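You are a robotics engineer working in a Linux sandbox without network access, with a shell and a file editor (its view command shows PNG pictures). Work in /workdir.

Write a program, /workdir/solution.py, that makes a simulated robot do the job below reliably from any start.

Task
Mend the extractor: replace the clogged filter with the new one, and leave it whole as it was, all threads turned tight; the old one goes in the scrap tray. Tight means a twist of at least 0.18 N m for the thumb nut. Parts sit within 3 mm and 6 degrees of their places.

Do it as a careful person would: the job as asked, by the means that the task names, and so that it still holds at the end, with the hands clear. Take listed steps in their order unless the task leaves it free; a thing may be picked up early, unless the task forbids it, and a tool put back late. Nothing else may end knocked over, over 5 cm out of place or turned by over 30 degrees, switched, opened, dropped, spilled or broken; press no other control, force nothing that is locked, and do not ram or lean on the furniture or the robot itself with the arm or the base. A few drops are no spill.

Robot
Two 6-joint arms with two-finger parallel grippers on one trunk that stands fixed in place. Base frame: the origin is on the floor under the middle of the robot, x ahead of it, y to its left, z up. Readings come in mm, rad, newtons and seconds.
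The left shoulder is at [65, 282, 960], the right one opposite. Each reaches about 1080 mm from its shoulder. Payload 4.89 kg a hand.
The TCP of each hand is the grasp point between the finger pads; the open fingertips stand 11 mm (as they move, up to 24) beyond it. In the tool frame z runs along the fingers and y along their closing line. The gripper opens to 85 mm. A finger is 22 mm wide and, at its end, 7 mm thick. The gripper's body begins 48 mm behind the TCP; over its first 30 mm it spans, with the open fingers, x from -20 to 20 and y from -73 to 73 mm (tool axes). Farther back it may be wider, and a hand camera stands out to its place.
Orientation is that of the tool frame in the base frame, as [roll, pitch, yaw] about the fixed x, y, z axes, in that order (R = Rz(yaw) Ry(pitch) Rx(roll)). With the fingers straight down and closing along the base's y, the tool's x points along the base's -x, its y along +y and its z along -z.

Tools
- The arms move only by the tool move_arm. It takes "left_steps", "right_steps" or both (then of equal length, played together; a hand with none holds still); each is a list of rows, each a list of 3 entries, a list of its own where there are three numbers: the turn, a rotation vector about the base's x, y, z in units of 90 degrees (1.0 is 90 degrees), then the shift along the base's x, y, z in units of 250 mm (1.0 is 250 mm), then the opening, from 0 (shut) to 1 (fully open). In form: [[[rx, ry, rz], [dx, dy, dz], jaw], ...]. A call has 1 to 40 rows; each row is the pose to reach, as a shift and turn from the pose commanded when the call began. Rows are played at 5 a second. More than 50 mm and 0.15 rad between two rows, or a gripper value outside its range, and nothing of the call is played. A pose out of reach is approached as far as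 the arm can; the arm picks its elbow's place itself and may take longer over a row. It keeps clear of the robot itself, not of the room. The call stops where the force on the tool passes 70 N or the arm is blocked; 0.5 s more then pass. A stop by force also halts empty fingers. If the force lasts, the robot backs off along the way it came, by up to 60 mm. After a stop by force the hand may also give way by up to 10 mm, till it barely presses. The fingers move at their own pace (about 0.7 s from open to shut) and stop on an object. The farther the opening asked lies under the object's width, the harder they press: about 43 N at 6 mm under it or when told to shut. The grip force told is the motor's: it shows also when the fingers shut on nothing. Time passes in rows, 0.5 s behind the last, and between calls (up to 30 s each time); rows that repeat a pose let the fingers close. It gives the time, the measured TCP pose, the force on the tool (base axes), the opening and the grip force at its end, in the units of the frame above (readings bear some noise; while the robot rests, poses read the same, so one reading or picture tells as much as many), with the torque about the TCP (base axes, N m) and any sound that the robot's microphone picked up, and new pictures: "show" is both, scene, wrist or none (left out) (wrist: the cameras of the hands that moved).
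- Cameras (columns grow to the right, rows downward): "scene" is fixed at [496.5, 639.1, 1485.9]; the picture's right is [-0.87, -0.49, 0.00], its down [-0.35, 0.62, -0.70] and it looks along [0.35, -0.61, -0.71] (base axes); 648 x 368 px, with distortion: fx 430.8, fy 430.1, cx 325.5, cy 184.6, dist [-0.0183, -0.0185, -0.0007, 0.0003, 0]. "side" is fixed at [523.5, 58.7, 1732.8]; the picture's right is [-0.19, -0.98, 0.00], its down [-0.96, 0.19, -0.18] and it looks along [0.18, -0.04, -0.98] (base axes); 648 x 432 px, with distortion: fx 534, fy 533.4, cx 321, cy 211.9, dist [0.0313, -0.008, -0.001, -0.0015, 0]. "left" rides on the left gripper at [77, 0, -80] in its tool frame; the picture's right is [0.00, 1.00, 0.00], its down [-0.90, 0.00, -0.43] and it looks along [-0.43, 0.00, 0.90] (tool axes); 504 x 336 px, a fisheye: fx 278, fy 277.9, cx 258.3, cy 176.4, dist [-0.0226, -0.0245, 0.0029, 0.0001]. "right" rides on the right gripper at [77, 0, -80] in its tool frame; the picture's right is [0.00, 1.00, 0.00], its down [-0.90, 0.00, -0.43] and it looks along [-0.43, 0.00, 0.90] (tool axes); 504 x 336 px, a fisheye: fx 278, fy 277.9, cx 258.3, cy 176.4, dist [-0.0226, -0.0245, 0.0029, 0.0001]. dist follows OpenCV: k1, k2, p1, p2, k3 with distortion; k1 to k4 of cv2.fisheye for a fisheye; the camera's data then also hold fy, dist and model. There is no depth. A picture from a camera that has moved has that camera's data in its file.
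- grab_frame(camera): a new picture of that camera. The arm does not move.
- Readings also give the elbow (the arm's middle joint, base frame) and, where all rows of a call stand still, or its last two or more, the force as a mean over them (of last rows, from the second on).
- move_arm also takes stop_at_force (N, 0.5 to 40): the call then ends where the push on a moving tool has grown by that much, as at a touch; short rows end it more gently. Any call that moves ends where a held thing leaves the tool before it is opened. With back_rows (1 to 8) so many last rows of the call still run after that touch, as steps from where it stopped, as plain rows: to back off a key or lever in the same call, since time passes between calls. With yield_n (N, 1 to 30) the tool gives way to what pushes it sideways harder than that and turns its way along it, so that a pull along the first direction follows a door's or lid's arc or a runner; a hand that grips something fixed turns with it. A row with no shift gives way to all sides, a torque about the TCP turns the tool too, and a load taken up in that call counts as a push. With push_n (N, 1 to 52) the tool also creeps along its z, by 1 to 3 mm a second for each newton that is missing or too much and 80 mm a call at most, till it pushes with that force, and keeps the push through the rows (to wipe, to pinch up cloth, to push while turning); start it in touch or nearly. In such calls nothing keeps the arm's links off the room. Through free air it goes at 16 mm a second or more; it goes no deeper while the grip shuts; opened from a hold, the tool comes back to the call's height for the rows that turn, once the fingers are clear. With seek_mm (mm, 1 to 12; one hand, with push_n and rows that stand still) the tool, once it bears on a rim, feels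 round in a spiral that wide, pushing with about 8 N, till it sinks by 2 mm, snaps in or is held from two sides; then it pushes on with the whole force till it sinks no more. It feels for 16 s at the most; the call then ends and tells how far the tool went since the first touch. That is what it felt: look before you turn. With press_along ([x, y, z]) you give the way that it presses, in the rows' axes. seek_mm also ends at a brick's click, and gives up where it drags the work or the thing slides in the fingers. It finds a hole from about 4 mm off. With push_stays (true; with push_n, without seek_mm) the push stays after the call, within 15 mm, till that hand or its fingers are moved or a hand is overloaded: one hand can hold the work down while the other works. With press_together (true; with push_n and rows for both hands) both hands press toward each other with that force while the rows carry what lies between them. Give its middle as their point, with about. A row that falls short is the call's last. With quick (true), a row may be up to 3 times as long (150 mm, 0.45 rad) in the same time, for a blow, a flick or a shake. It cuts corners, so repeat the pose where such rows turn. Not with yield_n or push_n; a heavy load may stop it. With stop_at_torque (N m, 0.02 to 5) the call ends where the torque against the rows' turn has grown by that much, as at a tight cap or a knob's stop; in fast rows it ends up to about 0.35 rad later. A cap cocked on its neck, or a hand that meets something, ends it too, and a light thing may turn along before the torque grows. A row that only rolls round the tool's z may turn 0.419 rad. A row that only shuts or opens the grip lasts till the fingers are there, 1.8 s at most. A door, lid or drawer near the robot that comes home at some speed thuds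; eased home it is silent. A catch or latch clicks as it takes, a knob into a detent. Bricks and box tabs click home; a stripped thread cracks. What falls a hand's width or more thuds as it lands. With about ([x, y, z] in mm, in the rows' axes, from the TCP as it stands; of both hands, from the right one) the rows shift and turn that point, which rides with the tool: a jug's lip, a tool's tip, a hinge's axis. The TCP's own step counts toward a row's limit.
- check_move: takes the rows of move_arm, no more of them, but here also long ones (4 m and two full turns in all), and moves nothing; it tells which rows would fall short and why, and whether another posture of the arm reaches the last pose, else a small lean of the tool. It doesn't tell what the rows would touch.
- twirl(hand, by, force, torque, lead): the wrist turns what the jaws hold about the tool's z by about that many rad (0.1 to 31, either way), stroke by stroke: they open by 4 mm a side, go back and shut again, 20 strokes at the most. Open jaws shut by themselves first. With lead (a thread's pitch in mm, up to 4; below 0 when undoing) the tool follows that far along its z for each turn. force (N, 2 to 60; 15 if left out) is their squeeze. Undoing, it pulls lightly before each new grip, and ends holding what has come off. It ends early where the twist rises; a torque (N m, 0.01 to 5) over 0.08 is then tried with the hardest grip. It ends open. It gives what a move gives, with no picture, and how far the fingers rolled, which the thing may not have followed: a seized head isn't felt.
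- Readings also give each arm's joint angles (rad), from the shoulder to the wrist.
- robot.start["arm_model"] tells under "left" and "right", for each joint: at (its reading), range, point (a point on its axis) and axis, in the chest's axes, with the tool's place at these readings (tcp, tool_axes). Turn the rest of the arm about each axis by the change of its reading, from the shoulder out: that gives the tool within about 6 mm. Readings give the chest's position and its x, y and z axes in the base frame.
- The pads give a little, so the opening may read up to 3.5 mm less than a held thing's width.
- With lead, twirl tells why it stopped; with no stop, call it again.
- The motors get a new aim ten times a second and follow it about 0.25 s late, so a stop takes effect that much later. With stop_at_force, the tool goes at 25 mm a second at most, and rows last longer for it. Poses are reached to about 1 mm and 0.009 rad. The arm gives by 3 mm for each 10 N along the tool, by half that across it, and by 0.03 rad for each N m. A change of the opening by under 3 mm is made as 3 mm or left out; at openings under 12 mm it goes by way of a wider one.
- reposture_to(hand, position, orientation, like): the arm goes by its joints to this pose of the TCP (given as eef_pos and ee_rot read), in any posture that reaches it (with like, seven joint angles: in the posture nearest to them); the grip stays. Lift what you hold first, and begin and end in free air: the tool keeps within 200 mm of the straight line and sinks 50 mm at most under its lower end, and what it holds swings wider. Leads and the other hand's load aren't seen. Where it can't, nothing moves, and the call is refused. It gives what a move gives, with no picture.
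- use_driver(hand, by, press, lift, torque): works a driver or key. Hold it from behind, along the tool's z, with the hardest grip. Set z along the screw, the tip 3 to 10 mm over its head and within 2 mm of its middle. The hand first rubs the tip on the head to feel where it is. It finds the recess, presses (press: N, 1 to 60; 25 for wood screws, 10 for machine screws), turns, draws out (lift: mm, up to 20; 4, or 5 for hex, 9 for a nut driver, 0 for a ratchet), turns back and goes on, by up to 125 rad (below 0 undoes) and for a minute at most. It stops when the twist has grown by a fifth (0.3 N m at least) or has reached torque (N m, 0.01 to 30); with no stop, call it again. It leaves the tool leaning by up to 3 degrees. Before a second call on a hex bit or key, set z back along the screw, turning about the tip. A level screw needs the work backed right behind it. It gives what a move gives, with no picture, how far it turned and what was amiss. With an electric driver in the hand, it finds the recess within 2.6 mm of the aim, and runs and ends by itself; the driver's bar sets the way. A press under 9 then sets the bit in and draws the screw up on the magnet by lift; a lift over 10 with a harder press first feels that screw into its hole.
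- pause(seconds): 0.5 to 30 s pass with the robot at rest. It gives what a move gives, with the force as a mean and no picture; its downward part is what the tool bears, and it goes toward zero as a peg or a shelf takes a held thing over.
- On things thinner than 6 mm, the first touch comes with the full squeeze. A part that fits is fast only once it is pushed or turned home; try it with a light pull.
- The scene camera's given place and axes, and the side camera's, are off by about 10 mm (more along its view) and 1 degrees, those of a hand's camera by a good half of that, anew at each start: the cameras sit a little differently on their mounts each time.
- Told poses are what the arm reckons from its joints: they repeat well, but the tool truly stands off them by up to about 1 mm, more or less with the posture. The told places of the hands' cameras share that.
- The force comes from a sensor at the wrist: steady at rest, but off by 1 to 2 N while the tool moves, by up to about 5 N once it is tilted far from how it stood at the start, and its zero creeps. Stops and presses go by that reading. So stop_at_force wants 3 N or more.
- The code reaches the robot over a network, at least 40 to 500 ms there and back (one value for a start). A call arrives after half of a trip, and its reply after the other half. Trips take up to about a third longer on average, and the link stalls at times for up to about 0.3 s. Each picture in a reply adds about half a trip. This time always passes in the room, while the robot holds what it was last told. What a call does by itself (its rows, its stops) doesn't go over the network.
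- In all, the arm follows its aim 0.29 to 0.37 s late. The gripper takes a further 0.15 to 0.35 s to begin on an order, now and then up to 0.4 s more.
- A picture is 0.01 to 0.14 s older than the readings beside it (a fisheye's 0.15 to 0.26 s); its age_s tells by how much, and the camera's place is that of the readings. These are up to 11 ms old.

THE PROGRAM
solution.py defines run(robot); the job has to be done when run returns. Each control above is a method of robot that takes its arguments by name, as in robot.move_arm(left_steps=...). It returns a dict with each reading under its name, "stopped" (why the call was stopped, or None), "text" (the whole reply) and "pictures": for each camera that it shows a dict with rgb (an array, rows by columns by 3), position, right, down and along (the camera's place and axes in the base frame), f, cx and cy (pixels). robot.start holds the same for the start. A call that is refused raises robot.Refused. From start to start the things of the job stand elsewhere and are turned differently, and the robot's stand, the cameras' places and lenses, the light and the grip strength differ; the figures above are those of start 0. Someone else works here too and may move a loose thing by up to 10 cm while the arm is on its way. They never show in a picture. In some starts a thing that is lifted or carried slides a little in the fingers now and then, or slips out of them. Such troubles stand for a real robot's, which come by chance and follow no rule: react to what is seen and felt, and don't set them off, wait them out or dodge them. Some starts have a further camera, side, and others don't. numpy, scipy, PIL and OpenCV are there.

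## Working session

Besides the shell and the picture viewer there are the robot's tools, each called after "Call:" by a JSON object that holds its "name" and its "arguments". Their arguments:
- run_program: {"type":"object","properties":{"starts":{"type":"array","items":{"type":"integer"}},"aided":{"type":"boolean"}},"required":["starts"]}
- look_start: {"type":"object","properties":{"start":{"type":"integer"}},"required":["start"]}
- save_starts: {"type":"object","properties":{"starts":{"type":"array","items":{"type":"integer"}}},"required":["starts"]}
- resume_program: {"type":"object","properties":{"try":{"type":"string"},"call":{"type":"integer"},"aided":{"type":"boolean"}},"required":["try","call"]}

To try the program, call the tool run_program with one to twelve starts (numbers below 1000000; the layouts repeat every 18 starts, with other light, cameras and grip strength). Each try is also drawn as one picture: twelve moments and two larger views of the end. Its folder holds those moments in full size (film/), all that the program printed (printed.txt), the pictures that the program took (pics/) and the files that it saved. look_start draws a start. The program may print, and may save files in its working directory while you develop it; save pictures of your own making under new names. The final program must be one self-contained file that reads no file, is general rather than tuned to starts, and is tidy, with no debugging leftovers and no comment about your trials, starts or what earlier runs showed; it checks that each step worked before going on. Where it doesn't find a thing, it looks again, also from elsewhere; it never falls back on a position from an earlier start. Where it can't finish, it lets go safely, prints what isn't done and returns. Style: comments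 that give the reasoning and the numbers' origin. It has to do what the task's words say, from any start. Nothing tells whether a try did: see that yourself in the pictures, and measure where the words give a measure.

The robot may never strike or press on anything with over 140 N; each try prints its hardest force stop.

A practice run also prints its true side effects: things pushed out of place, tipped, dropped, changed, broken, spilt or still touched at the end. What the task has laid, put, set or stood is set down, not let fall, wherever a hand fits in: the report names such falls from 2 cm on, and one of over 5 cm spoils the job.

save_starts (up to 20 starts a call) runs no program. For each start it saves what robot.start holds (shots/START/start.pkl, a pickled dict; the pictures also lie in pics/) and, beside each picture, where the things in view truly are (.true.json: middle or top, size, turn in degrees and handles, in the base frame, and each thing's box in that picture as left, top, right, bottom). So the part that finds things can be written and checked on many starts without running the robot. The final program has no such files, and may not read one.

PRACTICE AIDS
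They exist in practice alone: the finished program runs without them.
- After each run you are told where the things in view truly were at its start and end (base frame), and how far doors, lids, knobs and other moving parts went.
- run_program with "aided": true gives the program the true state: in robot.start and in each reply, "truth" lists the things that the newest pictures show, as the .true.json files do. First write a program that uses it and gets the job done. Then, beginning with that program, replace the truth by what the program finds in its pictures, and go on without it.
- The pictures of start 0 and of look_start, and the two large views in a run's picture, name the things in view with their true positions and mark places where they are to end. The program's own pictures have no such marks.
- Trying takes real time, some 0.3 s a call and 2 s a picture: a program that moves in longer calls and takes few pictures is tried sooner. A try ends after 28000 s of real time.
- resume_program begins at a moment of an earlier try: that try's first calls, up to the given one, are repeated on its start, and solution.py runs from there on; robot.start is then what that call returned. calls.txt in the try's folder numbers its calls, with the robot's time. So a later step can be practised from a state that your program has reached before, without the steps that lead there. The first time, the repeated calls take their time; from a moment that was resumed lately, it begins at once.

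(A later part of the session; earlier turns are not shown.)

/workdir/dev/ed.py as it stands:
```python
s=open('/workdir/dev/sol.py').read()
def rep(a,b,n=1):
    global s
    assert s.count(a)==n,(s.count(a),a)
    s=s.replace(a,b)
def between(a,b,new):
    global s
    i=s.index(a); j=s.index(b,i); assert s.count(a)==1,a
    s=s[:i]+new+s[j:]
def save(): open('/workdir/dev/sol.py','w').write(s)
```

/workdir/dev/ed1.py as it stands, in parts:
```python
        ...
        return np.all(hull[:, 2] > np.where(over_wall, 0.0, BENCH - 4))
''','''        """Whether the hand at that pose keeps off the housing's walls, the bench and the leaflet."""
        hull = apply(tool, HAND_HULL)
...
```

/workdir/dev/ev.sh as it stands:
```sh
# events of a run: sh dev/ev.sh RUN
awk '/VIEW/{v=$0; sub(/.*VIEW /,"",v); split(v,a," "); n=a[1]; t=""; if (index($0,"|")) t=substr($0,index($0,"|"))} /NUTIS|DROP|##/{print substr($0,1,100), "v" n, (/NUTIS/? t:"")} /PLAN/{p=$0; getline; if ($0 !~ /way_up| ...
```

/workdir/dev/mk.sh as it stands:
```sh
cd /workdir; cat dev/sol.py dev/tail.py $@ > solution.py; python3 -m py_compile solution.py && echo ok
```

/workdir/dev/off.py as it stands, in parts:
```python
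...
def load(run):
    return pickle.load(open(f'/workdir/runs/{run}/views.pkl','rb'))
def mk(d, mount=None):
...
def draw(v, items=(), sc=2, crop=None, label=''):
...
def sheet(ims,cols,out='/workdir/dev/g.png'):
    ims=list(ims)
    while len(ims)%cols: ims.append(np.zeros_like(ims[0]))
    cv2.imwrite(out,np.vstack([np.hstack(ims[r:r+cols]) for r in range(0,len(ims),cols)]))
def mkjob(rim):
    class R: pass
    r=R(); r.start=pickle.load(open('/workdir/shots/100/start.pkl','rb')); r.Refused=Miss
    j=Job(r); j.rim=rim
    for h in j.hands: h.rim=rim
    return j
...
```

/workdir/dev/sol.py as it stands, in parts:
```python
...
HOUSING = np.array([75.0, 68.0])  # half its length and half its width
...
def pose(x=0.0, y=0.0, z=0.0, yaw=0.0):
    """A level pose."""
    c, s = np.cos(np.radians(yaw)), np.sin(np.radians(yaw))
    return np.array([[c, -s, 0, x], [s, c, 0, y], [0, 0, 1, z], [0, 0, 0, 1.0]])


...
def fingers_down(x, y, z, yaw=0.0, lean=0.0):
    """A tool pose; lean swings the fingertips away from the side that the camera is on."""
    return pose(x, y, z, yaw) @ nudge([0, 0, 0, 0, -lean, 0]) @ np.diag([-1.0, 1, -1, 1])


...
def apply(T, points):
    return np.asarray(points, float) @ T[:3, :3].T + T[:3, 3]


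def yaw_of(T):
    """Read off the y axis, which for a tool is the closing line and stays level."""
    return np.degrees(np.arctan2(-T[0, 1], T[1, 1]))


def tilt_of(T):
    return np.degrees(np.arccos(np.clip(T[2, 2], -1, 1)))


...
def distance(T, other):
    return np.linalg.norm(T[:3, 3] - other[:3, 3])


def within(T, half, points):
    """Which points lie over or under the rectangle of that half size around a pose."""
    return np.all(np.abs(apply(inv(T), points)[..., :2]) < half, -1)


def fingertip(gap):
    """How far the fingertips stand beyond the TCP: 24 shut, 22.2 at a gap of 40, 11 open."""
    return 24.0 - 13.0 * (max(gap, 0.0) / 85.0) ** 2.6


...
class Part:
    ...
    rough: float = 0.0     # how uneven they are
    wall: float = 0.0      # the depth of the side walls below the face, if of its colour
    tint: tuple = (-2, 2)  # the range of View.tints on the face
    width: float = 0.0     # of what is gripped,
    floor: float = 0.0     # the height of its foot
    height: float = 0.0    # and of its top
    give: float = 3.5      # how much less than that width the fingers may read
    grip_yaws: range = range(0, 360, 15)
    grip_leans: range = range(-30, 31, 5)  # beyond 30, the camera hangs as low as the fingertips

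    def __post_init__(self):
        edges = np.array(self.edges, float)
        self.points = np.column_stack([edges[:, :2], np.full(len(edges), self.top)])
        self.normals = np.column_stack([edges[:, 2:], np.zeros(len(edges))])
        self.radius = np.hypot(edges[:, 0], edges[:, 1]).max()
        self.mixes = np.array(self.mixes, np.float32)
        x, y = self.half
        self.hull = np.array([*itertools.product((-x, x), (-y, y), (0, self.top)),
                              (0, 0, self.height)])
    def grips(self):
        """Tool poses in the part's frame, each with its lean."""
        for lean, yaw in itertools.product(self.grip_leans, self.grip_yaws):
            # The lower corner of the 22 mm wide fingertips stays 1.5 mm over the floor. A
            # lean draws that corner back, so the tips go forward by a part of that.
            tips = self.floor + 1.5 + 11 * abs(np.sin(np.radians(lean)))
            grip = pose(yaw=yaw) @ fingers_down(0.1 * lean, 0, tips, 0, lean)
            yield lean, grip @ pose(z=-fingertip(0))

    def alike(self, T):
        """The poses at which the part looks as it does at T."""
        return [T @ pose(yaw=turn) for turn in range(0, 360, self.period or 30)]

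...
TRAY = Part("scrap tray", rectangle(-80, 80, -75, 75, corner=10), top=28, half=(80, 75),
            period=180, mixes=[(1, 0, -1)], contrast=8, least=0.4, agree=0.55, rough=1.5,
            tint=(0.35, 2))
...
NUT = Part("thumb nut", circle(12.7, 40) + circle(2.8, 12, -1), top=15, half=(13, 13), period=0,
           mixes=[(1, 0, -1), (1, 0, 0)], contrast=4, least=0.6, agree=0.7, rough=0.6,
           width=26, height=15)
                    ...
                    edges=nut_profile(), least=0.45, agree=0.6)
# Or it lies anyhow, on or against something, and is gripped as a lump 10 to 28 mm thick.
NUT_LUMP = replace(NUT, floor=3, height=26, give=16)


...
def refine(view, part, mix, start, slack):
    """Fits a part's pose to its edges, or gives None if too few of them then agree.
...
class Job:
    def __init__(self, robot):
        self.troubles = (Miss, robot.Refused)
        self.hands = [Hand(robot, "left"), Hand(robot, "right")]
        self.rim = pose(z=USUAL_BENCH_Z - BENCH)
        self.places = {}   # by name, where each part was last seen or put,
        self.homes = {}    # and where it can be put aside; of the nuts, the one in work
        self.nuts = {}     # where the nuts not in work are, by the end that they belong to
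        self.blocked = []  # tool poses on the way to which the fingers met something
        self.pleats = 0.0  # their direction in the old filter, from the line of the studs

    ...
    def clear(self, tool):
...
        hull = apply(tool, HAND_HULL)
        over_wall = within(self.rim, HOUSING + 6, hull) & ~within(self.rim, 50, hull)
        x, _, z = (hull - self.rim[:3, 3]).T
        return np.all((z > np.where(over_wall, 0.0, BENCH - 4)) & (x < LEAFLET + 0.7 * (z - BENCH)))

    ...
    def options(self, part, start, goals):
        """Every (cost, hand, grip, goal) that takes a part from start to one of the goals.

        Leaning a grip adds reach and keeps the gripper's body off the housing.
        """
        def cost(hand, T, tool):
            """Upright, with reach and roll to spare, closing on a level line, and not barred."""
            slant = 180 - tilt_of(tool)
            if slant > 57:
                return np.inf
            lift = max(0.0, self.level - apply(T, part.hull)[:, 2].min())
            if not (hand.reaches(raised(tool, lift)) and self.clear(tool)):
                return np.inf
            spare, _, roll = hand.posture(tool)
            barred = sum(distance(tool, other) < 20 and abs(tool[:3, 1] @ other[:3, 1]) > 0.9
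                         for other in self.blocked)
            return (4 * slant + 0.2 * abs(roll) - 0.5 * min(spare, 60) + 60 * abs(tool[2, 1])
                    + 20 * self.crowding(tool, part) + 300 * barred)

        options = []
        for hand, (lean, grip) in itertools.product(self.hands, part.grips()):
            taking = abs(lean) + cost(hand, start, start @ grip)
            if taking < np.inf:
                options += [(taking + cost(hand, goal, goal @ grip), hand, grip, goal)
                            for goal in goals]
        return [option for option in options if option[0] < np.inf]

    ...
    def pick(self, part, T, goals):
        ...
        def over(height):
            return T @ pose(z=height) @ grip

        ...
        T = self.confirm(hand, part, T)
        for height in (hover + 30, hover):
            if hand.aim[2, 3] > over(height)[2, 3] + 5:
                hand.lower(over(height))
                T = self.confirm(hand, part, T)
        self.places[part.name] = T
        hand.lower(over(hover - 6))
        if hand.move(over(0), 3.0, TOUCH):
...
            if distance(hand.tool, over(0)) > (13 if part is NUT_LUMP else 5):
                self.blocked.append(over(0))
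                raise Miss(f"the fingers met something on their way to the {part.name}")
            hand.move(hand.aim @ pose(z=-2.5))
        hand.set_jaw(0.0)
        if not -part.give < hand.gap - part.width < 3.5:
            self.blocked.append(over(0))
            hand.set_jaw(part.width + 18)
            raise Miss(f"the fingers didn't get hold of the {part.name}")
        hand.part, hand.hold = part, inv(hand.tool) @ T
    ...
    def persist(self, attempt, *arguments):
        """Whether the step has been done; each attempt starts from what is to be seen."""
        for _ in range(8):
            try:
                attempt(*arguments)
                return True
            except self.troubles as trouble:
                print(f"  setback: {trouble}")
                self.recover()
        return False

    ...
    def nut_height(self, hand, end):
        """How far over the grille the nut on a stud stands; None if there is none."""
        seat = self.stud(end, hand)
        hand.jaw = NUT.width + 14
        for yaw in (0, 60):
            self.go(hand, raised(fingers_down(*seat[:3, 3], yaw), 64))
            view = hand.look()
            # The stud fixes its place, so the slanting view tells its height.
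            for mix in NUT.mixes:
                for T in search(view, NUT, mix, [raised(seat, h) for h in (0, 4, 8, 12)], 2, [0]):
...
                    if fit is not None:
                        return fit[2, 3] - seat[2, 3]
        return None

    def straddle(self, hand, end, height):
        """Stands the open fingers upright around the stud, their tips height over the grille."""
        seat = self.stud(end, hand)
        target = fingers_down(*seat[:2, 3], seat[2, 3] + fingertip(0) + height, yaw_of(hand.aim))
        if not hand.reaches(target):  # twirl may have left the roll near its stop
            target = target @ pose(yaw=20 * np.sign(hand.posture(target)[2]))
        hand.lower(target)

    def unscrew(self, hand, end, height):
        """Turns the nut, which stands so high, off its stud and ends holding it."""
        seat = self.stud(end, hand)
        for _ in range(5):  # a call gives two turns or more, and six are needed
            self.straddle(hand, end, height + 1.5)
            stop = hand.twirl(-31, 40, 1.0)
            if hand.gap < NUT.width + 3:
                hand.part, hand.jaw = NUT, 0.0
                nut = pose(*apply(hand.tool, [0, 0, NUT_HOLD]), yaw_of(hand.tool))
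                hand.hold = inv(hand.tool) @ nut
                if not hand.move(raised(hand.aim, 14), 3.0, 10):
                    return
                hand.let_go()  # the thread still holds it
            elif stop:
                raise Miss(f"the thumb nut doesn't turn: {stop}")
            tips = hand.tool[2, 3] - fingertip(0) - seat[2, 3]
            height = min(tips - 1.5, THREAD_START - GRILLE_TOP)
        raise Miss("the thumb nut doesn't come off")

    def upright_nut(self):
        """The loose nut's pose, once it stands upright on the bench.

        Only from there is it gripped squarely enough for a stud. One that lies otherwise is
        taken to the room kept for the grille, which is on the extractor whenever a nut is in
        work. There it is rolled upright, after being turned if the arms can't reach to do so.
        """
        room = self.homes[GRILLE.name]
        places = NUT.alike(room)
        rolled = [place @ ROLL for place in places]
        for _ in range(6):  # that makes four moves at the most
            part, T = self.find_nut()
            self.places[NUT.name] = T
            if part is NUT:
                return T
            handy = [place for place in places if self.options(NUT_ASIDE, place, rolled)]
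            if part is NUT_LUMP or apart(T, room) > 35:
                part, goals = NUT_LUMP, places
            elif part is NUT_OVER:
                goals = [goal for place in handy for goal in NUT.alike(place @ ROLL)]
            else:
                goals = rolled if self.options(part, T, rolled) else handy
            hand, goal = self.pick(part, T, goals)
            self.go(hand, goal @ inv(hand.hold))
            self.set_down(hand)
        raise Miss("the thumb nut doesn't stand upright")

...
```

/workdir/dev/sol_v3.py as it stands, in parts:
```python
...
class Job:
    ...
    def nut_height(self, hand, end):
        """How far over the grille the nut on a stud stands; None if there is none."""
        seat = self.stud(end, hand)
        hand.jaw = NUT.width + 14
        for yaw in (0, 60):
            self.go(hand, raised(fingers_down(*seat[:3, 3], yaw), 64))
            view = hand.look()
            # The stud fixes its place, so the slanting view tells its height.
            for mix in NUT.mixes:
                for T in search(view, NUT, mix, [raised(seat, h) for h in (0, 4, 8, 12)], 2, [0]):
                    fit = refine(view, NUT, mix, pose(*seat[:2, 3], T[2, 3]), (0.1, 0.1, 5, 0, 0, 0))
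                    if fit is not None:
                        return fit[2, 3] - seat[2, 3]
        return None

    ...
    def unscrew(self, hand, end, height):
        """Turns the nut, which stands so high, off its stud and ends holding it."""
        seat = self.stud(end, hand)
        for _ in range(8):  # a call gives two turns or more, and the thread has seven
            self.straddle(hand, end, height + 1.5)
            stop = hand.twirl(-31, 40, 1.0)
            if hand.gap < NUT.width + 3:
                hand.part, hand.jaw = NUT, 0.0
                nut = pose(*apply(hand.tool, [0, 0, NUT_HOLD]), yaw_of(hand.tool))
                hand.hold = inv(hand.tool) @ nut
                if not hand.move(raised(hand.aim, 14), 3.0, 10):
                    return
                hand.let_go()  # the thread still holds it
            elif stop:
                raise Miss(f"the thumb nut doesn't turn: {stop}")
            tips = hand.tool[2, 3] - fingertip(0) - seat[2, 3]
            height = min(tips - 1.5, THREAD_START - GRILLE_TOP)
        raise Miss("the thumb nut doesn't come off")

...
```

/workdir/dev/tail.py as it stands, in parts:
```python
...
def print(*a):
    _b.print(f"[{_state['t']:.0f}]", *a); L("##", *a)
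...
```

```bash
cd /workdir && cat > /tmp/e.py <<'EOF'
exec(open('/workdir/dev/ed.py').read())
rep('''"""Whether the hand at that pose keeps off the housing's walls, the bench and the leaflet."""''',
    '''"""Whether the hand at that pose keeps off the housing, the bench and the leaflet."""''')
rep("""            if distance(hand.tool, over(0)) > (13 if part is NUT_LUMP else 5):  # it may lie on a filter
""", """            # A lump's height isn't known: it may lie on a filter, which is 12 mm thick.
            if distance(hand.tool, over(0)) > (13 if part is NUT_LUMP else 5):
""")
rep("""                    fit = refine(view, NUT, mix, pose(*seat[:2, 3], T[2, 3]), (0.1, 0.1, 5, 0, 0, 0))
""", """                    on_stud = pose(*seat[:2, 3], T[2, 3])
                    fit = refine(view, NUT, mix, on_stud, (0.1, 0.1, 5, 0, 0, 0))
""")
rep("""        for _ in range(8):  # a call gives two turns or more, and the thread has seven
""", """        for _ in range(5):  # a call gives two turns or more, and six are needed
""")
rep("""        for _ in range(6):
            try:
""", """        for _ in range(8):
            try:
""")
save()
EOF
python3 /tmp/e.py; awk 'length>100{print FILENAME": "FNR": "length}' dev/sol.py; cp dev/sol.py dev/sol_v4.py; cp dev/sol.py solution.py; python3 -m py_compile solution.py && echo ok; grep -h "unscrew>twirl" runs/018_*/log.txt | awk '/come off/{print n+1; n=0; next}{n++}' | sort | uniq -c
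```

```text
ok
      1 1
     12 3
      9 4
      1 5
      1 6
      1 9
```

```bash
cd /workdir && cat > /tmp/e.py <<'EOF'
exec(open('/workdir/dev/ed.py').read())
rep("""        for _ in range(5):  # a call gives two turns or more, and six are needed
            self.straddle(hand, end, height + 1.5)
""", """        for _ in range(6):  # a call gives two turns or more, and the thread has six
            self.straddle(hand, end, height + 1.5)
""")
save()
EOF
python3 /tmp/e.py; sed -i 's/^FLIP_FIRST, DROPS = .*/FLIP_FIRST, DROPS = False, 4/' dev/nutdrop.py; sh dev/mk.sh dev/nutdrop.py
```

```text
ok
```

Call:
{"name": "run_program", "arguments": {"starts": [48,49,50,51,52,53,54,56], "aided": true}}

```text
start 48: the program ran to its end; ended at 570 s after 148 calls; force stops 0; side effects: none; picture: runs/021_start48/film.png
truly, at the start (base frame, mm): new filter middle [830.0, 177.0, 753.0], turned 74.0 degrees; filter grille middle [857.0, -20.0, 832.0], turned -90.0 degrees; thumb nut middle [857.0, 46.0, 831.0], turned -90.0 degrees; thumb nut middle [857.0, -85.0, 831.0], turned -90.0 degrees; clogged filter middle [857.0, -20.0, 803.0], turned -90.0 degrees; scrap tray top [892.0, -245.0, 744.0], turned -90.0 degrees
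truly, at the end (base frame, mm): new filter middle [830.0, 177.0, 753.0], turned 74.0 degrees; filter grille middle [857.0, -20.0, 832.0], turned -90.0 degrees; thumb nut middle [857.0, 46.0, 831.0], turned -90.0 degrees; thumb nut middle [774.0, -64.0, 750.0], turned 25.0 degrees; clogged filter middle [857.0, -20.0, 803.0], turned -90.0 degrees; scrap tray top [892.0, -245.0, 744.0], turned -90.0 degrees; scrap tray middle [892.0, -245.0, 754.0], turned -90.0 degrees; extractor leaflet middle [1087.0, -64.0, 873.0], turned -91.0 degrees
[456]   setback: the thumb nut is out of reach
[472]   setback: the thumb nut is out of reach
[487]   setback: the thumb nut is out of reach
[502]   setback: the thumb nut is out of reach
[518]   setback: the thumb nut is out of reach
[534]   setback: the thumb nut is out of reach
[549]   setback: the thumb nut is out of reach
[564]   setback: the thumb nut is out of reach
[570] FAILED 1

start 49: the program ran to its end; ended at 782 s after 235 calls; force stops 0; side effects: none; picture: runs/021_start49/film.png
truly, at the start (base frame, mm): new filter middle [850.0, 242.0, 753.0], turned 77.0 degrees; filter grille middle [857.0, 30.0, 832.0], turned -90.0 degrees; thumb nut middle [857.0, 96.0, 831.0], turned -90.0 degrees; thumb nut middle [857.0, -35.0, 831.0], turned -90.0 degrees; clogged filter middle [857.0, 30.0, 803.0], turned -90.0 degrees; scrap tray top [892.0, -195.0, 744.0], turned -90.0 degrees; scrap tray middle [892.0, -195.0, 754.0], turned -90.0 degrees
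truly, at the end (base frame, mm): new filter middle [850.0, 242.0, 753.0], turned 77.0 degrees; filter grille middle [857.0, 30.0, 832.0], turned -90.0 degrees; thumb nut middle [857.0, 96.0, 831.0], turned -90.0 degrees; thumb nut middle [789.0, -106.0, 748.0], turned -62.0 degrees; clogged filter middle [857.0, 30.0, 803.0], turned -90.0 degrees; scrap tray top [892.0, -195.0, 744.0], turned -90.0 degrees; scrap tray middle [892.0, -195.0, 754.0], turned -90.0 degrees; extractor leaflet middle [1087.0, -5.0, 873.0], turned -91.0 degrees
[598]   setback: the thumb nut slipped out of the fingers
[781] all recovered

start 50: the program ran to its end; ended at 1256 s after 373 calls; force stops 0; side effects: none; picture: runs/021_start50/film.png
truly, at the start (base frame, mm): new filter middle [751.0, 303.0, 753.0], turned 87.0 degrees; filter grille middle [857.0, 130.0, 832.0], turned -90.0 degrees; thumb nut middle [857.0, 196.0, 831.0], turned -90.0 degrees; thumb nut middle [857.0, 65.0, 831.0], turned -90.0 degrees; clogged filter middle [857.0, 130.0, 803.0], turned -90.0 degrees; scrap tray top [892.0, -95.0, 744.0], turned -90.0 degrees; scrap tray middle [892.0, -95.0, 754.0], turned -90.0 degrees
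truly, at the end (base frame, mm): new filter middle [751.0, 303.0, 753.0], turned 87.0 degrees; filter grille middle [857.0, 130.0, 832.0], turned -90.0 degrees; thumb nut middle [736.0, -46.0, 748.0], turned 162.0 degrees; thumb nut middle [857.0, 64.0, 831.0], turned -90.0 degrees; clogged filter middle [857.0, 130.0, 803.0], turned -90.0 degrees; scrap tray top [892.0, -95.0, 744.0], turned -90.0 degrees; scrap tray middle [892.0, -95.0, 754.0], turned -90.0 degrees; extractor leaflet middle [1083.0, 105.0, 873.0], turned -90.0 degrees
[418]   setback: the thumb nut slipped out of the fingers
[512]   setback: the fingers didn't get hold of the thumb nut
[624]   setback: the thumb nut slipped out of the fingers
[990]   setback: the thumb nut slipped out of the fingers
[1255] all recovered

start 51: the program ran to its end; ended at 1131 s after 372 calls; force stops 0; side effects: none; picture: runs/021_start51/film.png
truly, at the start (base frame, mm): new filter middle [827.0, 151.0, 753.0], turned 146.0 degrees; filter grille middle [807.0, -70.0, 832.0], turned -90.0 degrees; thumb nut middle [807.0, -4.0, 831.0], turned -90.0 degrees; thumb nut middle [807.0, -135.0, 831.0], turned -90.0 degrees; clogged filter middle [807.0, -70.0, 803.0], turned -90.0 degrees; scrap tray top [842.0, -295.0, 744.0], turned -90.0 degrees
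truly, at the end (base frame, mm): new filter middle [827.0, 151.0, 753.0], turned 146.0 degrees; filter grille middle [807.0, -70.0, 832.0], turned -90.0 degrees; thumb nut middle [699.0, -255.0, 748.0], turned -134.0 degrees; thumb nut middle [807.0, -136.0, 831.0], turned -90.0 degrees; clogged filter middle [807.0, -70.0, 803.0], turned -90.0 degrees; scrap tray top [842.0, -295.0, 744.0], turned -90.0 degrees; scrap tray middle [842.0, -295.0, 754.0], turned -90.0 degrees; extractor leaflet middle [1046.0, -74.0, 873.0], turned -90.0 degrees
[460]   setback: the thumb nut slipped out of the fingers
[510]   setback: the fingers didn't get hold of the thumb nut
[725]   setback: the thumb nut slipped out of the fingers
[1130] all recovered

start 52: the program ran to its end; ended at 1088 s after 338 calls; force stops 0; side effects: none; picture: runs/021_start52/film.png
truly, at the start (base frame, mm): new filter middle [825.0, 217.0, 753.0], turned -139.0 degrees; filter grille middle [807.0, 30.0, 832.0], turned -90.0 degrees; thumb nut middle [807.0, 96.0, 831.0], turned -90.0 degrees; thumb nut middle [807.0, -35.0, 831.0], turned -90.0 degrees; clogged filter middle [807.0, 30.0, 803.0], turned -90.0 degrees; scrap tray top [842.0, -195.0, 744.0], turned -90.0 degrees; scrap tray middle [842.0, -195.0, 754.0], turned -90.0 degrees
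truly, at the end (base frame, mm): new filter middle [825.0, 217.0, 753.0], turned -139.0 degrees; filter grille middle [807.0, 30.0, 832.0], turned -90.0 degrees; thumb nut middle [807.0, 96.0, 831.0], turned -90.0 degrees; thumb nut middle [755.0, -77.0, 748.0], turned 162.0 degrees; clogged filter middle [807.0, 30.0, 803.0], turned -90.0 degrees; scrap tray top [842.0, -195.0, 744.0], turned -90.0 degrees; scrap tray middle [842.0, -195.0, 754.0], turned -90.0 degrees; extractor leaflet middle [1042.0, 17.0, 873.0], turned -92.0 degrees
[598]   setback: the fingers didn't get hold of the thumb nut
[891]   setback: the fingers met something on their way to the thumb nut
[918]   setback: the fingers met something on their way to the thumb nut
[1088] all recovered

start 53: the program ran to its end; ended at 1378 s after 412 calls; force stops 0; side effects: none; picture: runs/021_start53/film.png
truly, at the start (base frame, mm): new filter middle [790.0, 203.0, 753.0], turned 18.0 degrees; filter grille middle [807.0, 30.0, 832.0], turned -90.0 degrees; thumb nut middle [807.0, 96.0, 831.0], turned -90.0 degrees; thumb nut middle [807.0, -35.0, 831.0], turned -90.0 degrees; clogged filter middle [807.0, 30.0, 803.0], turned -90.0 degrees; scrap tray top [842.0, -195.0, 744.0], turned -90.0 degrees; scrap tray middle [842.0, -195.0, 754.0], turned -90.0 degrees
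truly, at the end (base frame, mm): new filter middle [790.0, 203.0, 753.0], turned 18.0 degrees; filter grille middle [807.0, 30.0, 832.0], turned -90.0 degrees; thumb nut middle [807.0, 96.0, 831.0], turned -90.0 degrees; thumb nut middle [672.0, -146.0, 748.0], turned -45.0 degrees; clogged filter middle [807.0, 30.0, 803.0], turned -90.0 degrees; scrap tray top [842.0, -196.0, 744.0], turned -90.0 degrees; scrap tray middle [842.0, -196.0, 754.0], turned -90.0 degrees; extractor leaflet middle [1044.0, 64.0, 873.0], turned -92.0 degrees
[472]   setback: the fingers didn't get hold of the thumb nut
[1032]   setback: the fingers didn't get hold of the thumb nut
[1377] all recovered

start 54: the program ran to its end; ended at 959 s after 295 calls; force stops 0; side effects: none; picture: runs/021_start54/film.png
truly, at the start (base frame, mm): new filter middle [742.0, 323.0, 753.0], turned -120.0 degrees; filter grille middle [807.0, 80.0, 832.0], turned -90.0 degrees; thumb nut middle [807.0, 146.0, 831.0], turned -90.0 degrees; thumb nut middle [807.0, 15.0, 831.0], turned -90.0 degrees; clogged filter middle [807.0, 80.0, 803.0], turned -90.0 degrees; scrap tray top [842.0, -145.0, 744.0], turned -90.0 degrees
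truly, at the end (base frame, mm): new filter middle [742.0, 323.0, 753.0], turned -120.0 degrees; filter grille middle [807.0, 80.0, 832.0], turned -90.0 degrees; thumb nut middle [807.0, 146.0, 831.0], turned -90.0 degrees; thumb nut middle [684.0, -99.0, 748.0], turned -110.0 degrees; clogged filter middle [807.0, 80.0, 803.0], turned -90.0 degrees; scrap tray top [842.0, -146.0, 744.0], turned -90.0 degrees; scrap tray middle [842.0, -146.0, 754.0], turned -90.0 degrees; extractor leaflet middle [1040.0, 139.0, 873.0], turned -91.0 degrees
[382]   setback: the fingers didn't get hold of the thumb nut
[958] all recovered

start 56: the program ran to its end; ended at 1197 s after 347 calls; force stops 0; side effects: none; picture: runs/021_start56/film.png
truly, at the start (base frame, mm): new filter middle [894.0, 344.0, 753.0], turned -178.0 degrees; filter grille middle [857.0, 80.0, 832.0], turned -90.0 degrees; thumb nut middle [857.0, 146.0, 831.0], turned -90.0 degrees; thumb nut middle [857.0, 15.0, 831.0], turned -90.0 degrees; clogged filter middle [857.0, 80.0, 803.0], turned -90.0 degrees; scrap tray top [892.0, -145.0, 744.0], turned -90.0 degrees
truly, at the end (base frame, mm): new filter middle [894.0, 344.0, 753.0], turned -178.0 degrees; filter grille middle [857.0, 80.0, 832.0], turned -90.0 degrees; thumb nut middle [751.0, 275.0, 748.0], turned 12.0 degrees; thumb nut middle [857.0, 14.0, 831.0], turned -90.0 degrees; clogged filter middle [857.0, 80.0, 803.0], turned -90.0 degrees; scrap tray top [892.0, -145.0, 744.0], turned -90.0 degrees; extractor leaflet middle [1090.0, 72.0, 873.0], turned -92.0 degrees; scrap tray middle [892.0, -145.0, 754.0], turned -90.0 degrees
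[960]   setback: the thumb nut slipped out of the fingers
[1197] all recovered
```

```bash
cd /workdir; cp dev/sol.py solution.py; sh dev/ev.sh 021_start48 | tail -14; cat dev/off.py; for s in 50 51 52 53 54; do echo == $s; sh dev/ev.sh 021_start$s | grep -B3 -A1 -E "get hold|met some"; done
```

```text
[ 471] ## setback: the thumb nut is out of reach v34 
[ 487] NUTIS LUMP [773 -63 740] yaw 0 tilt 0 v37 | mb nut [774, -64, 750] y25 t34
[ 487] ## setback: the thumb nut is out of reach v37 
[ 502] NUTIS LUMP [773 -61 740] yaw 0 tilt 0 v40 | mb nut [774, -64, 750] y25 t34
[ 502] ## setback: the thumb nut is out of reach v40 
[ 518] NUTIS LUMP [773 -61 740] yaw 0 tilt 0 v43 | mb nut [774, -64, 750] y25 t34
[ 518] ## setback: the thumb nut is out of reach v43 
[ 533] NUTIS LUMP [773 -61 740] yaw 0 tilt 0 v46 | mb nut [774, -64, 750] y25 t34
[ 533] ## setback: the thumb nut is out of reach v46 
[ 549] NUTIS LUMP [773 -63 740] yaw 0 tilt 0 v49 | mb nut [774, -64, 750] y25 t34
[ 549] ## setback: the thumb nut is out of reach v49 
[ 564] NUTIS LUMP [773 -61 740] yaw 0 tilt 0 v52 | mb nut [774, -64, 750] y25 t34
[ 564] ## setback: the thumb nut is out of reach v52 
[ 569] ## FAILED 1 v52 
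"""offline helpers: rebuild Views from a run's views.pkl"""
import sys, pickle, importlib, time
sys.path.insert(0,'/workdir/dev')
import numpy as np, cv2
import sol
from sol import *
np.set_printoptions(precision=2, suppress=True, linewidth=200)
def load(run):
    return pickle.load(open(f'/workdir/runs/{run}/views.pkl','rb'))
def mk(d, mount=None):
    return View(d['pic'], d['tool'], d['mount'] if mount is None else mount, d['gap'], d.get('cast',0.06))
def f(T): return f"{T[:3,3]} yaw {yaw_of(T):.2f} tilt {tilt_of(T):.1f}"
def draw(v, items=(), sc=2, crop=None, label=''):
    im=cv2.resize(v.lens['rgb'][...,::-1].copy(),None,fx=sc,fy=sc,interpolation=cv2.INTER_CUBIC)
    for part,T,col in items:
        P=apply(T,part.points); s=v.shows(P)
        for p,ok in zip(v.pixels(P),s):
            cv2.circle(im,tuple(int(round(c*16)) for c in (p+0.5)*sc-0.5),16,col if ok else (128,128,128),-1,cv2.LINE_AA,4)
    if crop: im=im[crop[1]*sc:crop[3]*sc,crop[0]*sc:crop[2]*sc].copy()
    cv2.putText(im,label,(5,15),0,0.5,(0,0,255),1)
    return im
def sheet(ims,cols,out='/workdir/dev/g.png'):
    ims=list(ims)
    while len(ims)%cols: ims.append(np.zeros_like(ims[0]))
    cv2.imwrite(out,np.vstack([np.hstack(ims[r:r+cols]) for r in range(0,len(ims),cols)]))
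def mkjob(rim):
    class R: pass
    r=R(); r.start=pickle.load(open('/workdir/shots/100/start.pkl','rb')); r.Refused=Miss
    j=Job(r); j.rim=rim
    for h in j.hands: h.rim=rim
    return j
if __name__=='__main__':
    run=sys.argv[1]; V=load(run); cols=int(sys.argv[2]); sc=int(sys.argv[3])
    sheet([draw(mk(V[int(i)]),sc=sc,label=f"{i} {V[int(i)]['by']}") for i in sys.argv[4:]],cols)
== 50
[ 469] ## done 0 v34 
[ 489] NUTIS LUMP [764 149 740] yaw 0 tilt 0 v38 | mb nut [732, 193, 747] y-108 t180
[ 489] PLAN left tilt 5 5 post [194 -11 11] [129 -25 -5] goal [736 -44 740] yaw -29 tilt 0.0
[ 512] ## setback: the fingers didn't get hold of the thumb nut v38 
[ 528] NUTIS OVER [733 192 740] yaw 0 tilt 0 v41 | mb nut [732, 193, 747] y-108 t180
== 51
[ 437] PLAN left tilt 0 0 post [132 -19 -56] [ 57 -21 6] goal [806 -3 830] yaw 60 tilt 0.0
[ 460] ## setback: the thumb nut slipped out of the fingers v34 
[ 481] NUTIS LUMP [704 20 740] yaw 0 tilt 0 v38 | mb nut [765, 83, 747] y137 t180
[ 510] ## setback: the fingers didn't get hold of the thumb nut v38 
[ 535] NUTIS OVER [766 86 740] yaw 0 tilt 0 v41 | mb nut [765, 83, 747] y137 t180
== 52
[ 493] NUTIS ASIDE [ 686 -144 739 ] yaw 0 tilt 0 v34 | mb nut [690, -144, 753] y-90 t90
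[ 493] PLAN right tilt 25 55 post [338 15 -13] [ 53 2 -20] goal [ 686 -143 751] yaw -30 tilt 80.0
[ 565] NUTIS LUMP [ 698 -151 739] yaw 0 tilt 0 v38 
[ 598] ## setback: the fingers didn't get hold of the thumb nut v38 
[ 621] NUTIS UP [741 -99 739] yaw 0 tilt 0 v41 
--
[ 865] ## done 2 v59 
[ 872] NUTIS ASIDE [ 794 -102 739 ] yaw 119 tilt 0 v62 | mb nut [793, -101, 753] y31 t90
[ 872] PLAN right tilt 5 5 post [145 12 47] [265 13 -13] goal [ 686 -143 739] yaw 59 tilt 0.0
[ 891] ## setback: the fingers met something on their way to the thumb nut v62 
[ 902] NUTIS ASIDE [ 794 -103 739 ] yaw 119 tilt 0 v65 | mb nut [793, -101, 753] y31 t90
[ 902] PLAN right tilt 5 5 post [123 12 -72] [222 12 -12] goal [ 686 -143 739] yaw 179 tilt 0.0
[ 918] ## setback: the fingers met something on their way to the thumb nut v65 
[ 928] NUTIS ASIDE [ 794 -103 739 ] yaw 119 tilt 0 v68 | mb nut [793, -101, 753] y31 t90
== 53
[ 447] NUTIS LUMP [671 7 739] yaw 0 tilt 0 v26 
[ 447] PLAN left tilt 0 0 post [190 -24 -6] [ 82 -33 3] goal [ 686 -145 739] yaw -0 tilt 0.0
[ 472] ## setback: the fingers didn't get hold of the thumb nut v26 
[ 498] NUTIS UP [635 -82 739] yaw 0 tilt 0 v29 
--
[ 998] ## done 2 v62 
[ 1010] NUTIS OVER [732 -65 739] yaw 0 tilt 0 v65 | mb nut [733, -65, 747] y172 t180
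[ 1010] PLAN right tilt 0 0 post [167 18 12] [244 12 -13] goal [ 686 -145 739] yaw -30 tilt 0.0
[ 1031] ## setback: the fingers didn't get hold of the thumb nut v65 
[ 1046] NUTIS OVER [732 -64 739] yaw 0 tilt 0 v68 | mb nut [733, -65, 747] y172 t180
== 54
[ 358] NUTIS LUMP [672 56 739] yaw 0 tilt 0 v26 
[ 358] PLAN left tilt 0 0 post [216 -20 -10] [114 -30 -0] goal [688 -95 739] yaw 0 tilt 0.0
[ 381] ## setback: the fingers didn't get hold of the thumb nut v26 
[ 406] NUTIS UP [653 -8 739] yaw 0 tilt 0 v29 
```

```bash
cd /workdir && cat > /tmp/e.py <<'EOF'
exec(open('/workdir/dev/ed.py').read())
rep("""    grip_leans: range = range(-30, 31, 5)  # beyond 30, the camera hangs as low as the fingertips
""", """    grip_leans: range = range(-30, 31, 5)  # beyond 30, the camera hangs as low as the fingertips
    grip_shifts: tuple = (0,)              # across the 22 mm wide pads
""")
rep('''        """Tool poses in the part's frame, each with its lean."""
        for lean, yaw in itertools.product(self.grip_leans, self.grip_yaws):
''', '''        """Tool poses in the part's frame, each after a figure for how far off square it is."""
        for lean, yaw, shift in itertools.product(self.grip_leans, self.grip_yaws,
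                                                  self.grip_shifts):
''')
rep("""fingers_down(0.1 * lean, 0, tips, 0, lean)
            yield lean, grip @ pose(z=-fingertip(0))
""", """fingers_down(shift + 0.1 * lean, 0, tips, 0, lean)
            yield abs(lean) + 30 * abs(shift), grip @ pose(z=-fingertip(0))
""")
rep("""        for hand, (lean, grip) in itertools.product(self.hands, part.grips()):
            taking = abs(lean) + cost(hand, start, start @ grip)
""", """        for hand, (skew, grip) in itertools.product(self.hands, part.grips()):
            taking = skew + cost(hand, start, start @ grip)
""")
rep("""# Or it lies anyhow, on or against something, and is gripped as a lump 10 to 28 mm thick.
NUT_LUMP = replace(NUT, floor=3, height=26, give=16)
""", """# Or it lies anyhow, on or against something, and is gripped as a lump 10 to 28 mm thick;
# with the edges of the pads, if it is too close to a wall for their middles.
NUT_LUMP = replace(NUT, floor=3, height=26, give=16, grip_shifts=(0, -8, 8))
""")
rep("within(self.rim, HOUSING + 6, hull)", "within(self.rim, HOUSING + 4, hull)")
save()
EOF
python3 /tmp/e.py
cat > dev/t33.py <<'EOF'
from off import *
for ex,ey in ((857,-20),(807,80),(857,130)):
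    rim=pose(ex,ey,820,90); j=mkjob(rim)
    j.places[TRAY.name]=pose(ex+35,ey-225,740,90)
    room=pose(ex-122,ey-175,740,90)
    row=[]
    t=time.time()
    for dx,dy in ((-83,-44),(-75,0),(-75,50),(-81,0),(0,82),(0,88),(-40,-82),(0,-88),(40,-88),(40,88),(81,0)):
        T=pose(ex+dx,ey+dy,740)
        o=j.options(NUT_LUMP,T,NUT.alike(room))
        if not o: row.append(f'{dx},{dy}: NONE'); continue
        c,h,g,goal=min(o,key=lambda o:o[0]); tool=T@g
        row.append(f'{dx},{dy}: {h.name[0]} tilt{180-tilt_of(tool):.0f} yaw{yaw_of(tool):.0f} tip{np.round(apply(g,[0,0,24])[:2])}')
    print(ex,ey,round((time.time()-t)/11,1),'s',*row,sep='\n   ')
EOF
cd dev && python3 t33.py; python3 off.py 021_start48 2 1 32 33 34 36
```

```text
857
   -20
   0.8
   s
   -83,-44: r tilt5 yaw-0 tip[-7.  0.]
   -75,0: NONE
   -75,50: NONE
   -81,0: r tilt5 yaw-0 tip[-7.  0.]
   0,82: NONE
   0,88: l tilt5 yaw-90 tip[0. 7.]
   -40,-82: NONE
   0,-88: r tilt5 yaw90 tip[-0. -7.]
   40,-88: r tilt5 yaw90 tip[-0. -7.]
   40,88: l tilt5 yaw-90 tip[0. 7.]
   81,0: NONE
807
   80
   0.8
   s
   -83,-44: l tilt5 yaw-0 tip[-7.  0.]
   -75,0: NONE
   -75,50: NONE
   -81,0: l tilt5 yaw-0 tip[-7.  0.]
   0,82: NONE
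   0,88: l tilt5 yaw-90 tip[0. 7.]
   -40,-82: NONE
   0,-88: r tilt5 yaw90 tip[-0. -7.]
   40,-88: r tilt5 yaw90 tip[-0. -7.]
   40,88: l tilt5 yaw-90 tip[0. 7.]
   81,0: NONE
857
   130
   0.8
   s
   -83,-44: l tilt5 yaw-0 tip[-7.  0.]
   -75,0: NONE
   -75,50: NONE
   -81,0: l tilt5 yaw-0 tip[-7.  0.]
   0,82: NONE
   0,88: l tilt5 yaw-90 tip[0. 7.]
   -40,-82: NONE
   0,-88: l tilt5 yaw90 tip[-0. -7.]
   40,-88: r tilt25 yaw90 tip[-0. -6.]
   40,88: l tilt5 yaw-90 tip[0. 7.]
   81,0: NONE
```

View /workdir/dev/g.png

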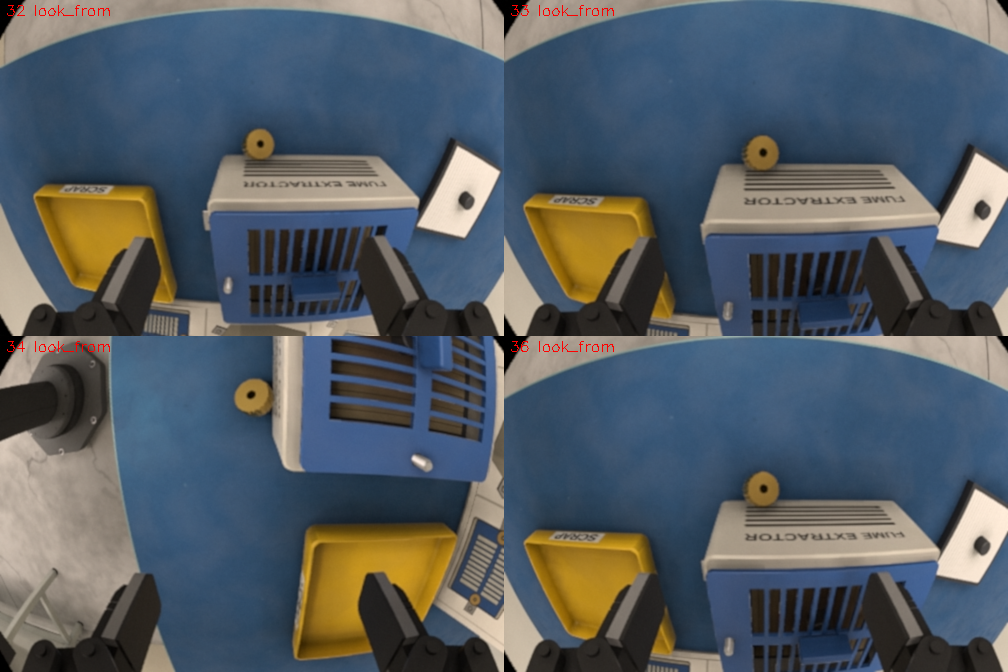

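```bash
cd /workdir && python3 - <<'EOF'
import json,glob
for t in json.load(open(glob.glob('shots/100/**/*scene.true.json',recursive=True)[0])) if 0 else []: pass
f=glob.glob('shots/100/**/*.true.json',recursive=True); print(f)
names={}
for p in f:
    d=json.load(open(p))
    for t in (d if isinstance(d,list) else d.get('things',d.get('truth',[]))): names[t['name']]=t
for n,t in names.items(): print(n,{k:v for k,v in t.items() if k not in('name','box')})
EOF
cd dev && cat > t34.py <<'EOF'
from off import *
V=load('021_start52')
ims=[]
for i in (62,65,68,61):
    ims.append(draw(mk(V[i]),sc=1,label=f"{i} {V[i]['by']}"))
sheet(ims,2)
EOF
python3 t34.py
```

```text
['shots/100/pics/000_side.true.json', 'shots/100/pics/000_scene.true.json', 'shots/100/pics/000_right.true.json', 'shots/100/pics/000_left.true.json']
new filter {'centre': [799.0, 148.0, 753.0], 'size': [110.0, 110.0, 27.0], 'yaw': 129.0, 'tilt': 0, 'foot_top_z': [740.0, 767.0]}
filter grille {'centre': [857.0, -70.0, 832.0], 'size': [150.0, 124.0, 24.0], 'yaw': -90.0, 'tilt': 0, 'foot_top_z': [820.0, 844.0]}
thumb nut {'centre': [857.0, -135.0, 831.0], 'size': [26.0, 26.0, 15.0], 'yaw': -90.0, 'tilt': 0, 'foot_top_z': [824.0, 839.0]}
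clogged filter {'centre': [857.0, -70.0, 803.0], 'size': [110.0, 110.0, 27.0], 'yaw': -90.0, 'tilt': 0, 'foot_top_z': [790.0, 817.0]}
scrap tray {'centre': [892.0, -295.0, 754.0], 'size': [160.0, 150.0, 28.0], 'yaw': -90.0, 'tilt': 0, 'foot_top_z': [740.0, 768.0]}
```

View /workdir/dev/g.png

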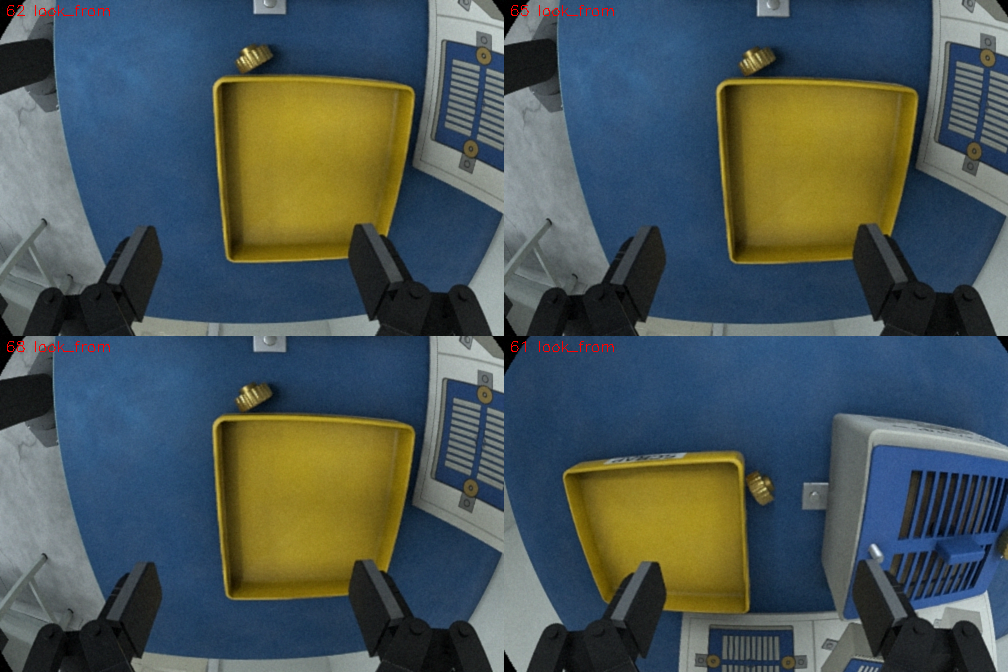

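```bash
cd /workdir && cat > /tmp/e.py <<'EOF'
exec(open('/workdir/dev/ed.py').read())
rep("grip_shifts=(0, -8, 8))", "grip_shifts=(0, -5, 5, -10, 10))")
rep("""        self.troubles = (Miss, robot.Refused)
""", """        # OpenCV raises on an empty or degenerate patch of a picture; a new look mends that too.
        self.troubles = (Miss, robot.Refused, cv2.error)
""")
save()
EOF
python3 /tmp/e.py; awk 'length>100{print FILENAME": "FNR": "length}' dev/sol.py; (cd dev && python3 t33.py | paste -sd' ' | sed 's/  */ /g' | fold -w 220); cp dev/sol.py solution.py; cp dev/sol.py dev/sol_v5.py; python3 -m py_compile solution.py && echo ok; python3 -m pyflakes solution.py 2>&1 | head; grep -nE "open\(|pickle|truth|start [0-9]" solution.py
```

```text
857 -20 1.4 s -83,-44: r tilt5 yaw-0 tip[-4. 0.] -75,0: l tilt10 yaw-0 tip[-9. 0.] -75,50: l tilt10 yaw-0 tip[-9. 0.] -81,0: l tilt10 yaw-0 tip[-4. 0.] 0,82: l tilt10 yaw-90 tip[0. 9.] 0,88: l tilt10 yaw-90 tip[0. 4.] -4
0,-82: r tilt10 yaw90 tip[-0. -9.] 0,-88: r tilt10 yaw90 tip[-0. -4.] 40,-88: r tilt10 yaw90 tip[-0. -4.] 40,88: l tilt10 yaw-90 tip[0. 4.] 81,0: NONE 807 80 1.6 s -83,-44: l tilt5 yaw-0 tip[-4. 0.] -75,0: l tilt10 yaw-0
 tip[-9. 0.] -75,50: l tilt10 yaw-0 tip[-9. 0.] -81,0: l tilt10 yaw-0 tip[-4. 0.] 0,82: l tilt10 yaw-90 tip[0. 9.] 0,88: l tilt10 yaw-90 tip[0. 4.] -40,-82: r tilt10 yaw90 tip[-0. -9.] 0,-88: r tilt10 yaw90 tip[-0. -4.] 
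40,-88: r tilt10 yaw90 tip[-0. -4.] 40,88: l tilt10 yaw-90 tip[0. 4.] 81,0: NONE 857 130 1.4 s -83,-44: l tilt5 yaw-0 tip[-4. 0.] -75,0: l tilt10 yaw-0 tip[-9. 0.] -75,50: l tilt10 yaw-0 tip[-9. 0.] -81,0: l tilt10 yaw-0
 tip[-4. 0.] 0,82: l tilt10 yaw-90 tip[0. 9.] 0,88: l tilt10 yaw-90 tip[0. 4.] -40,-82: r tilt10 yaw90 tip[-0. -9.] 0,-88: r tilt10 yaw90 tip[-0. -4.] 40,-88: r tilt25 yaw90 tip[-0. -2.] 40,88: l tilt10 yaw-90 tip[0. 4.]
 81,0: NONE
ok
python3.13: No module named pyflakes
```

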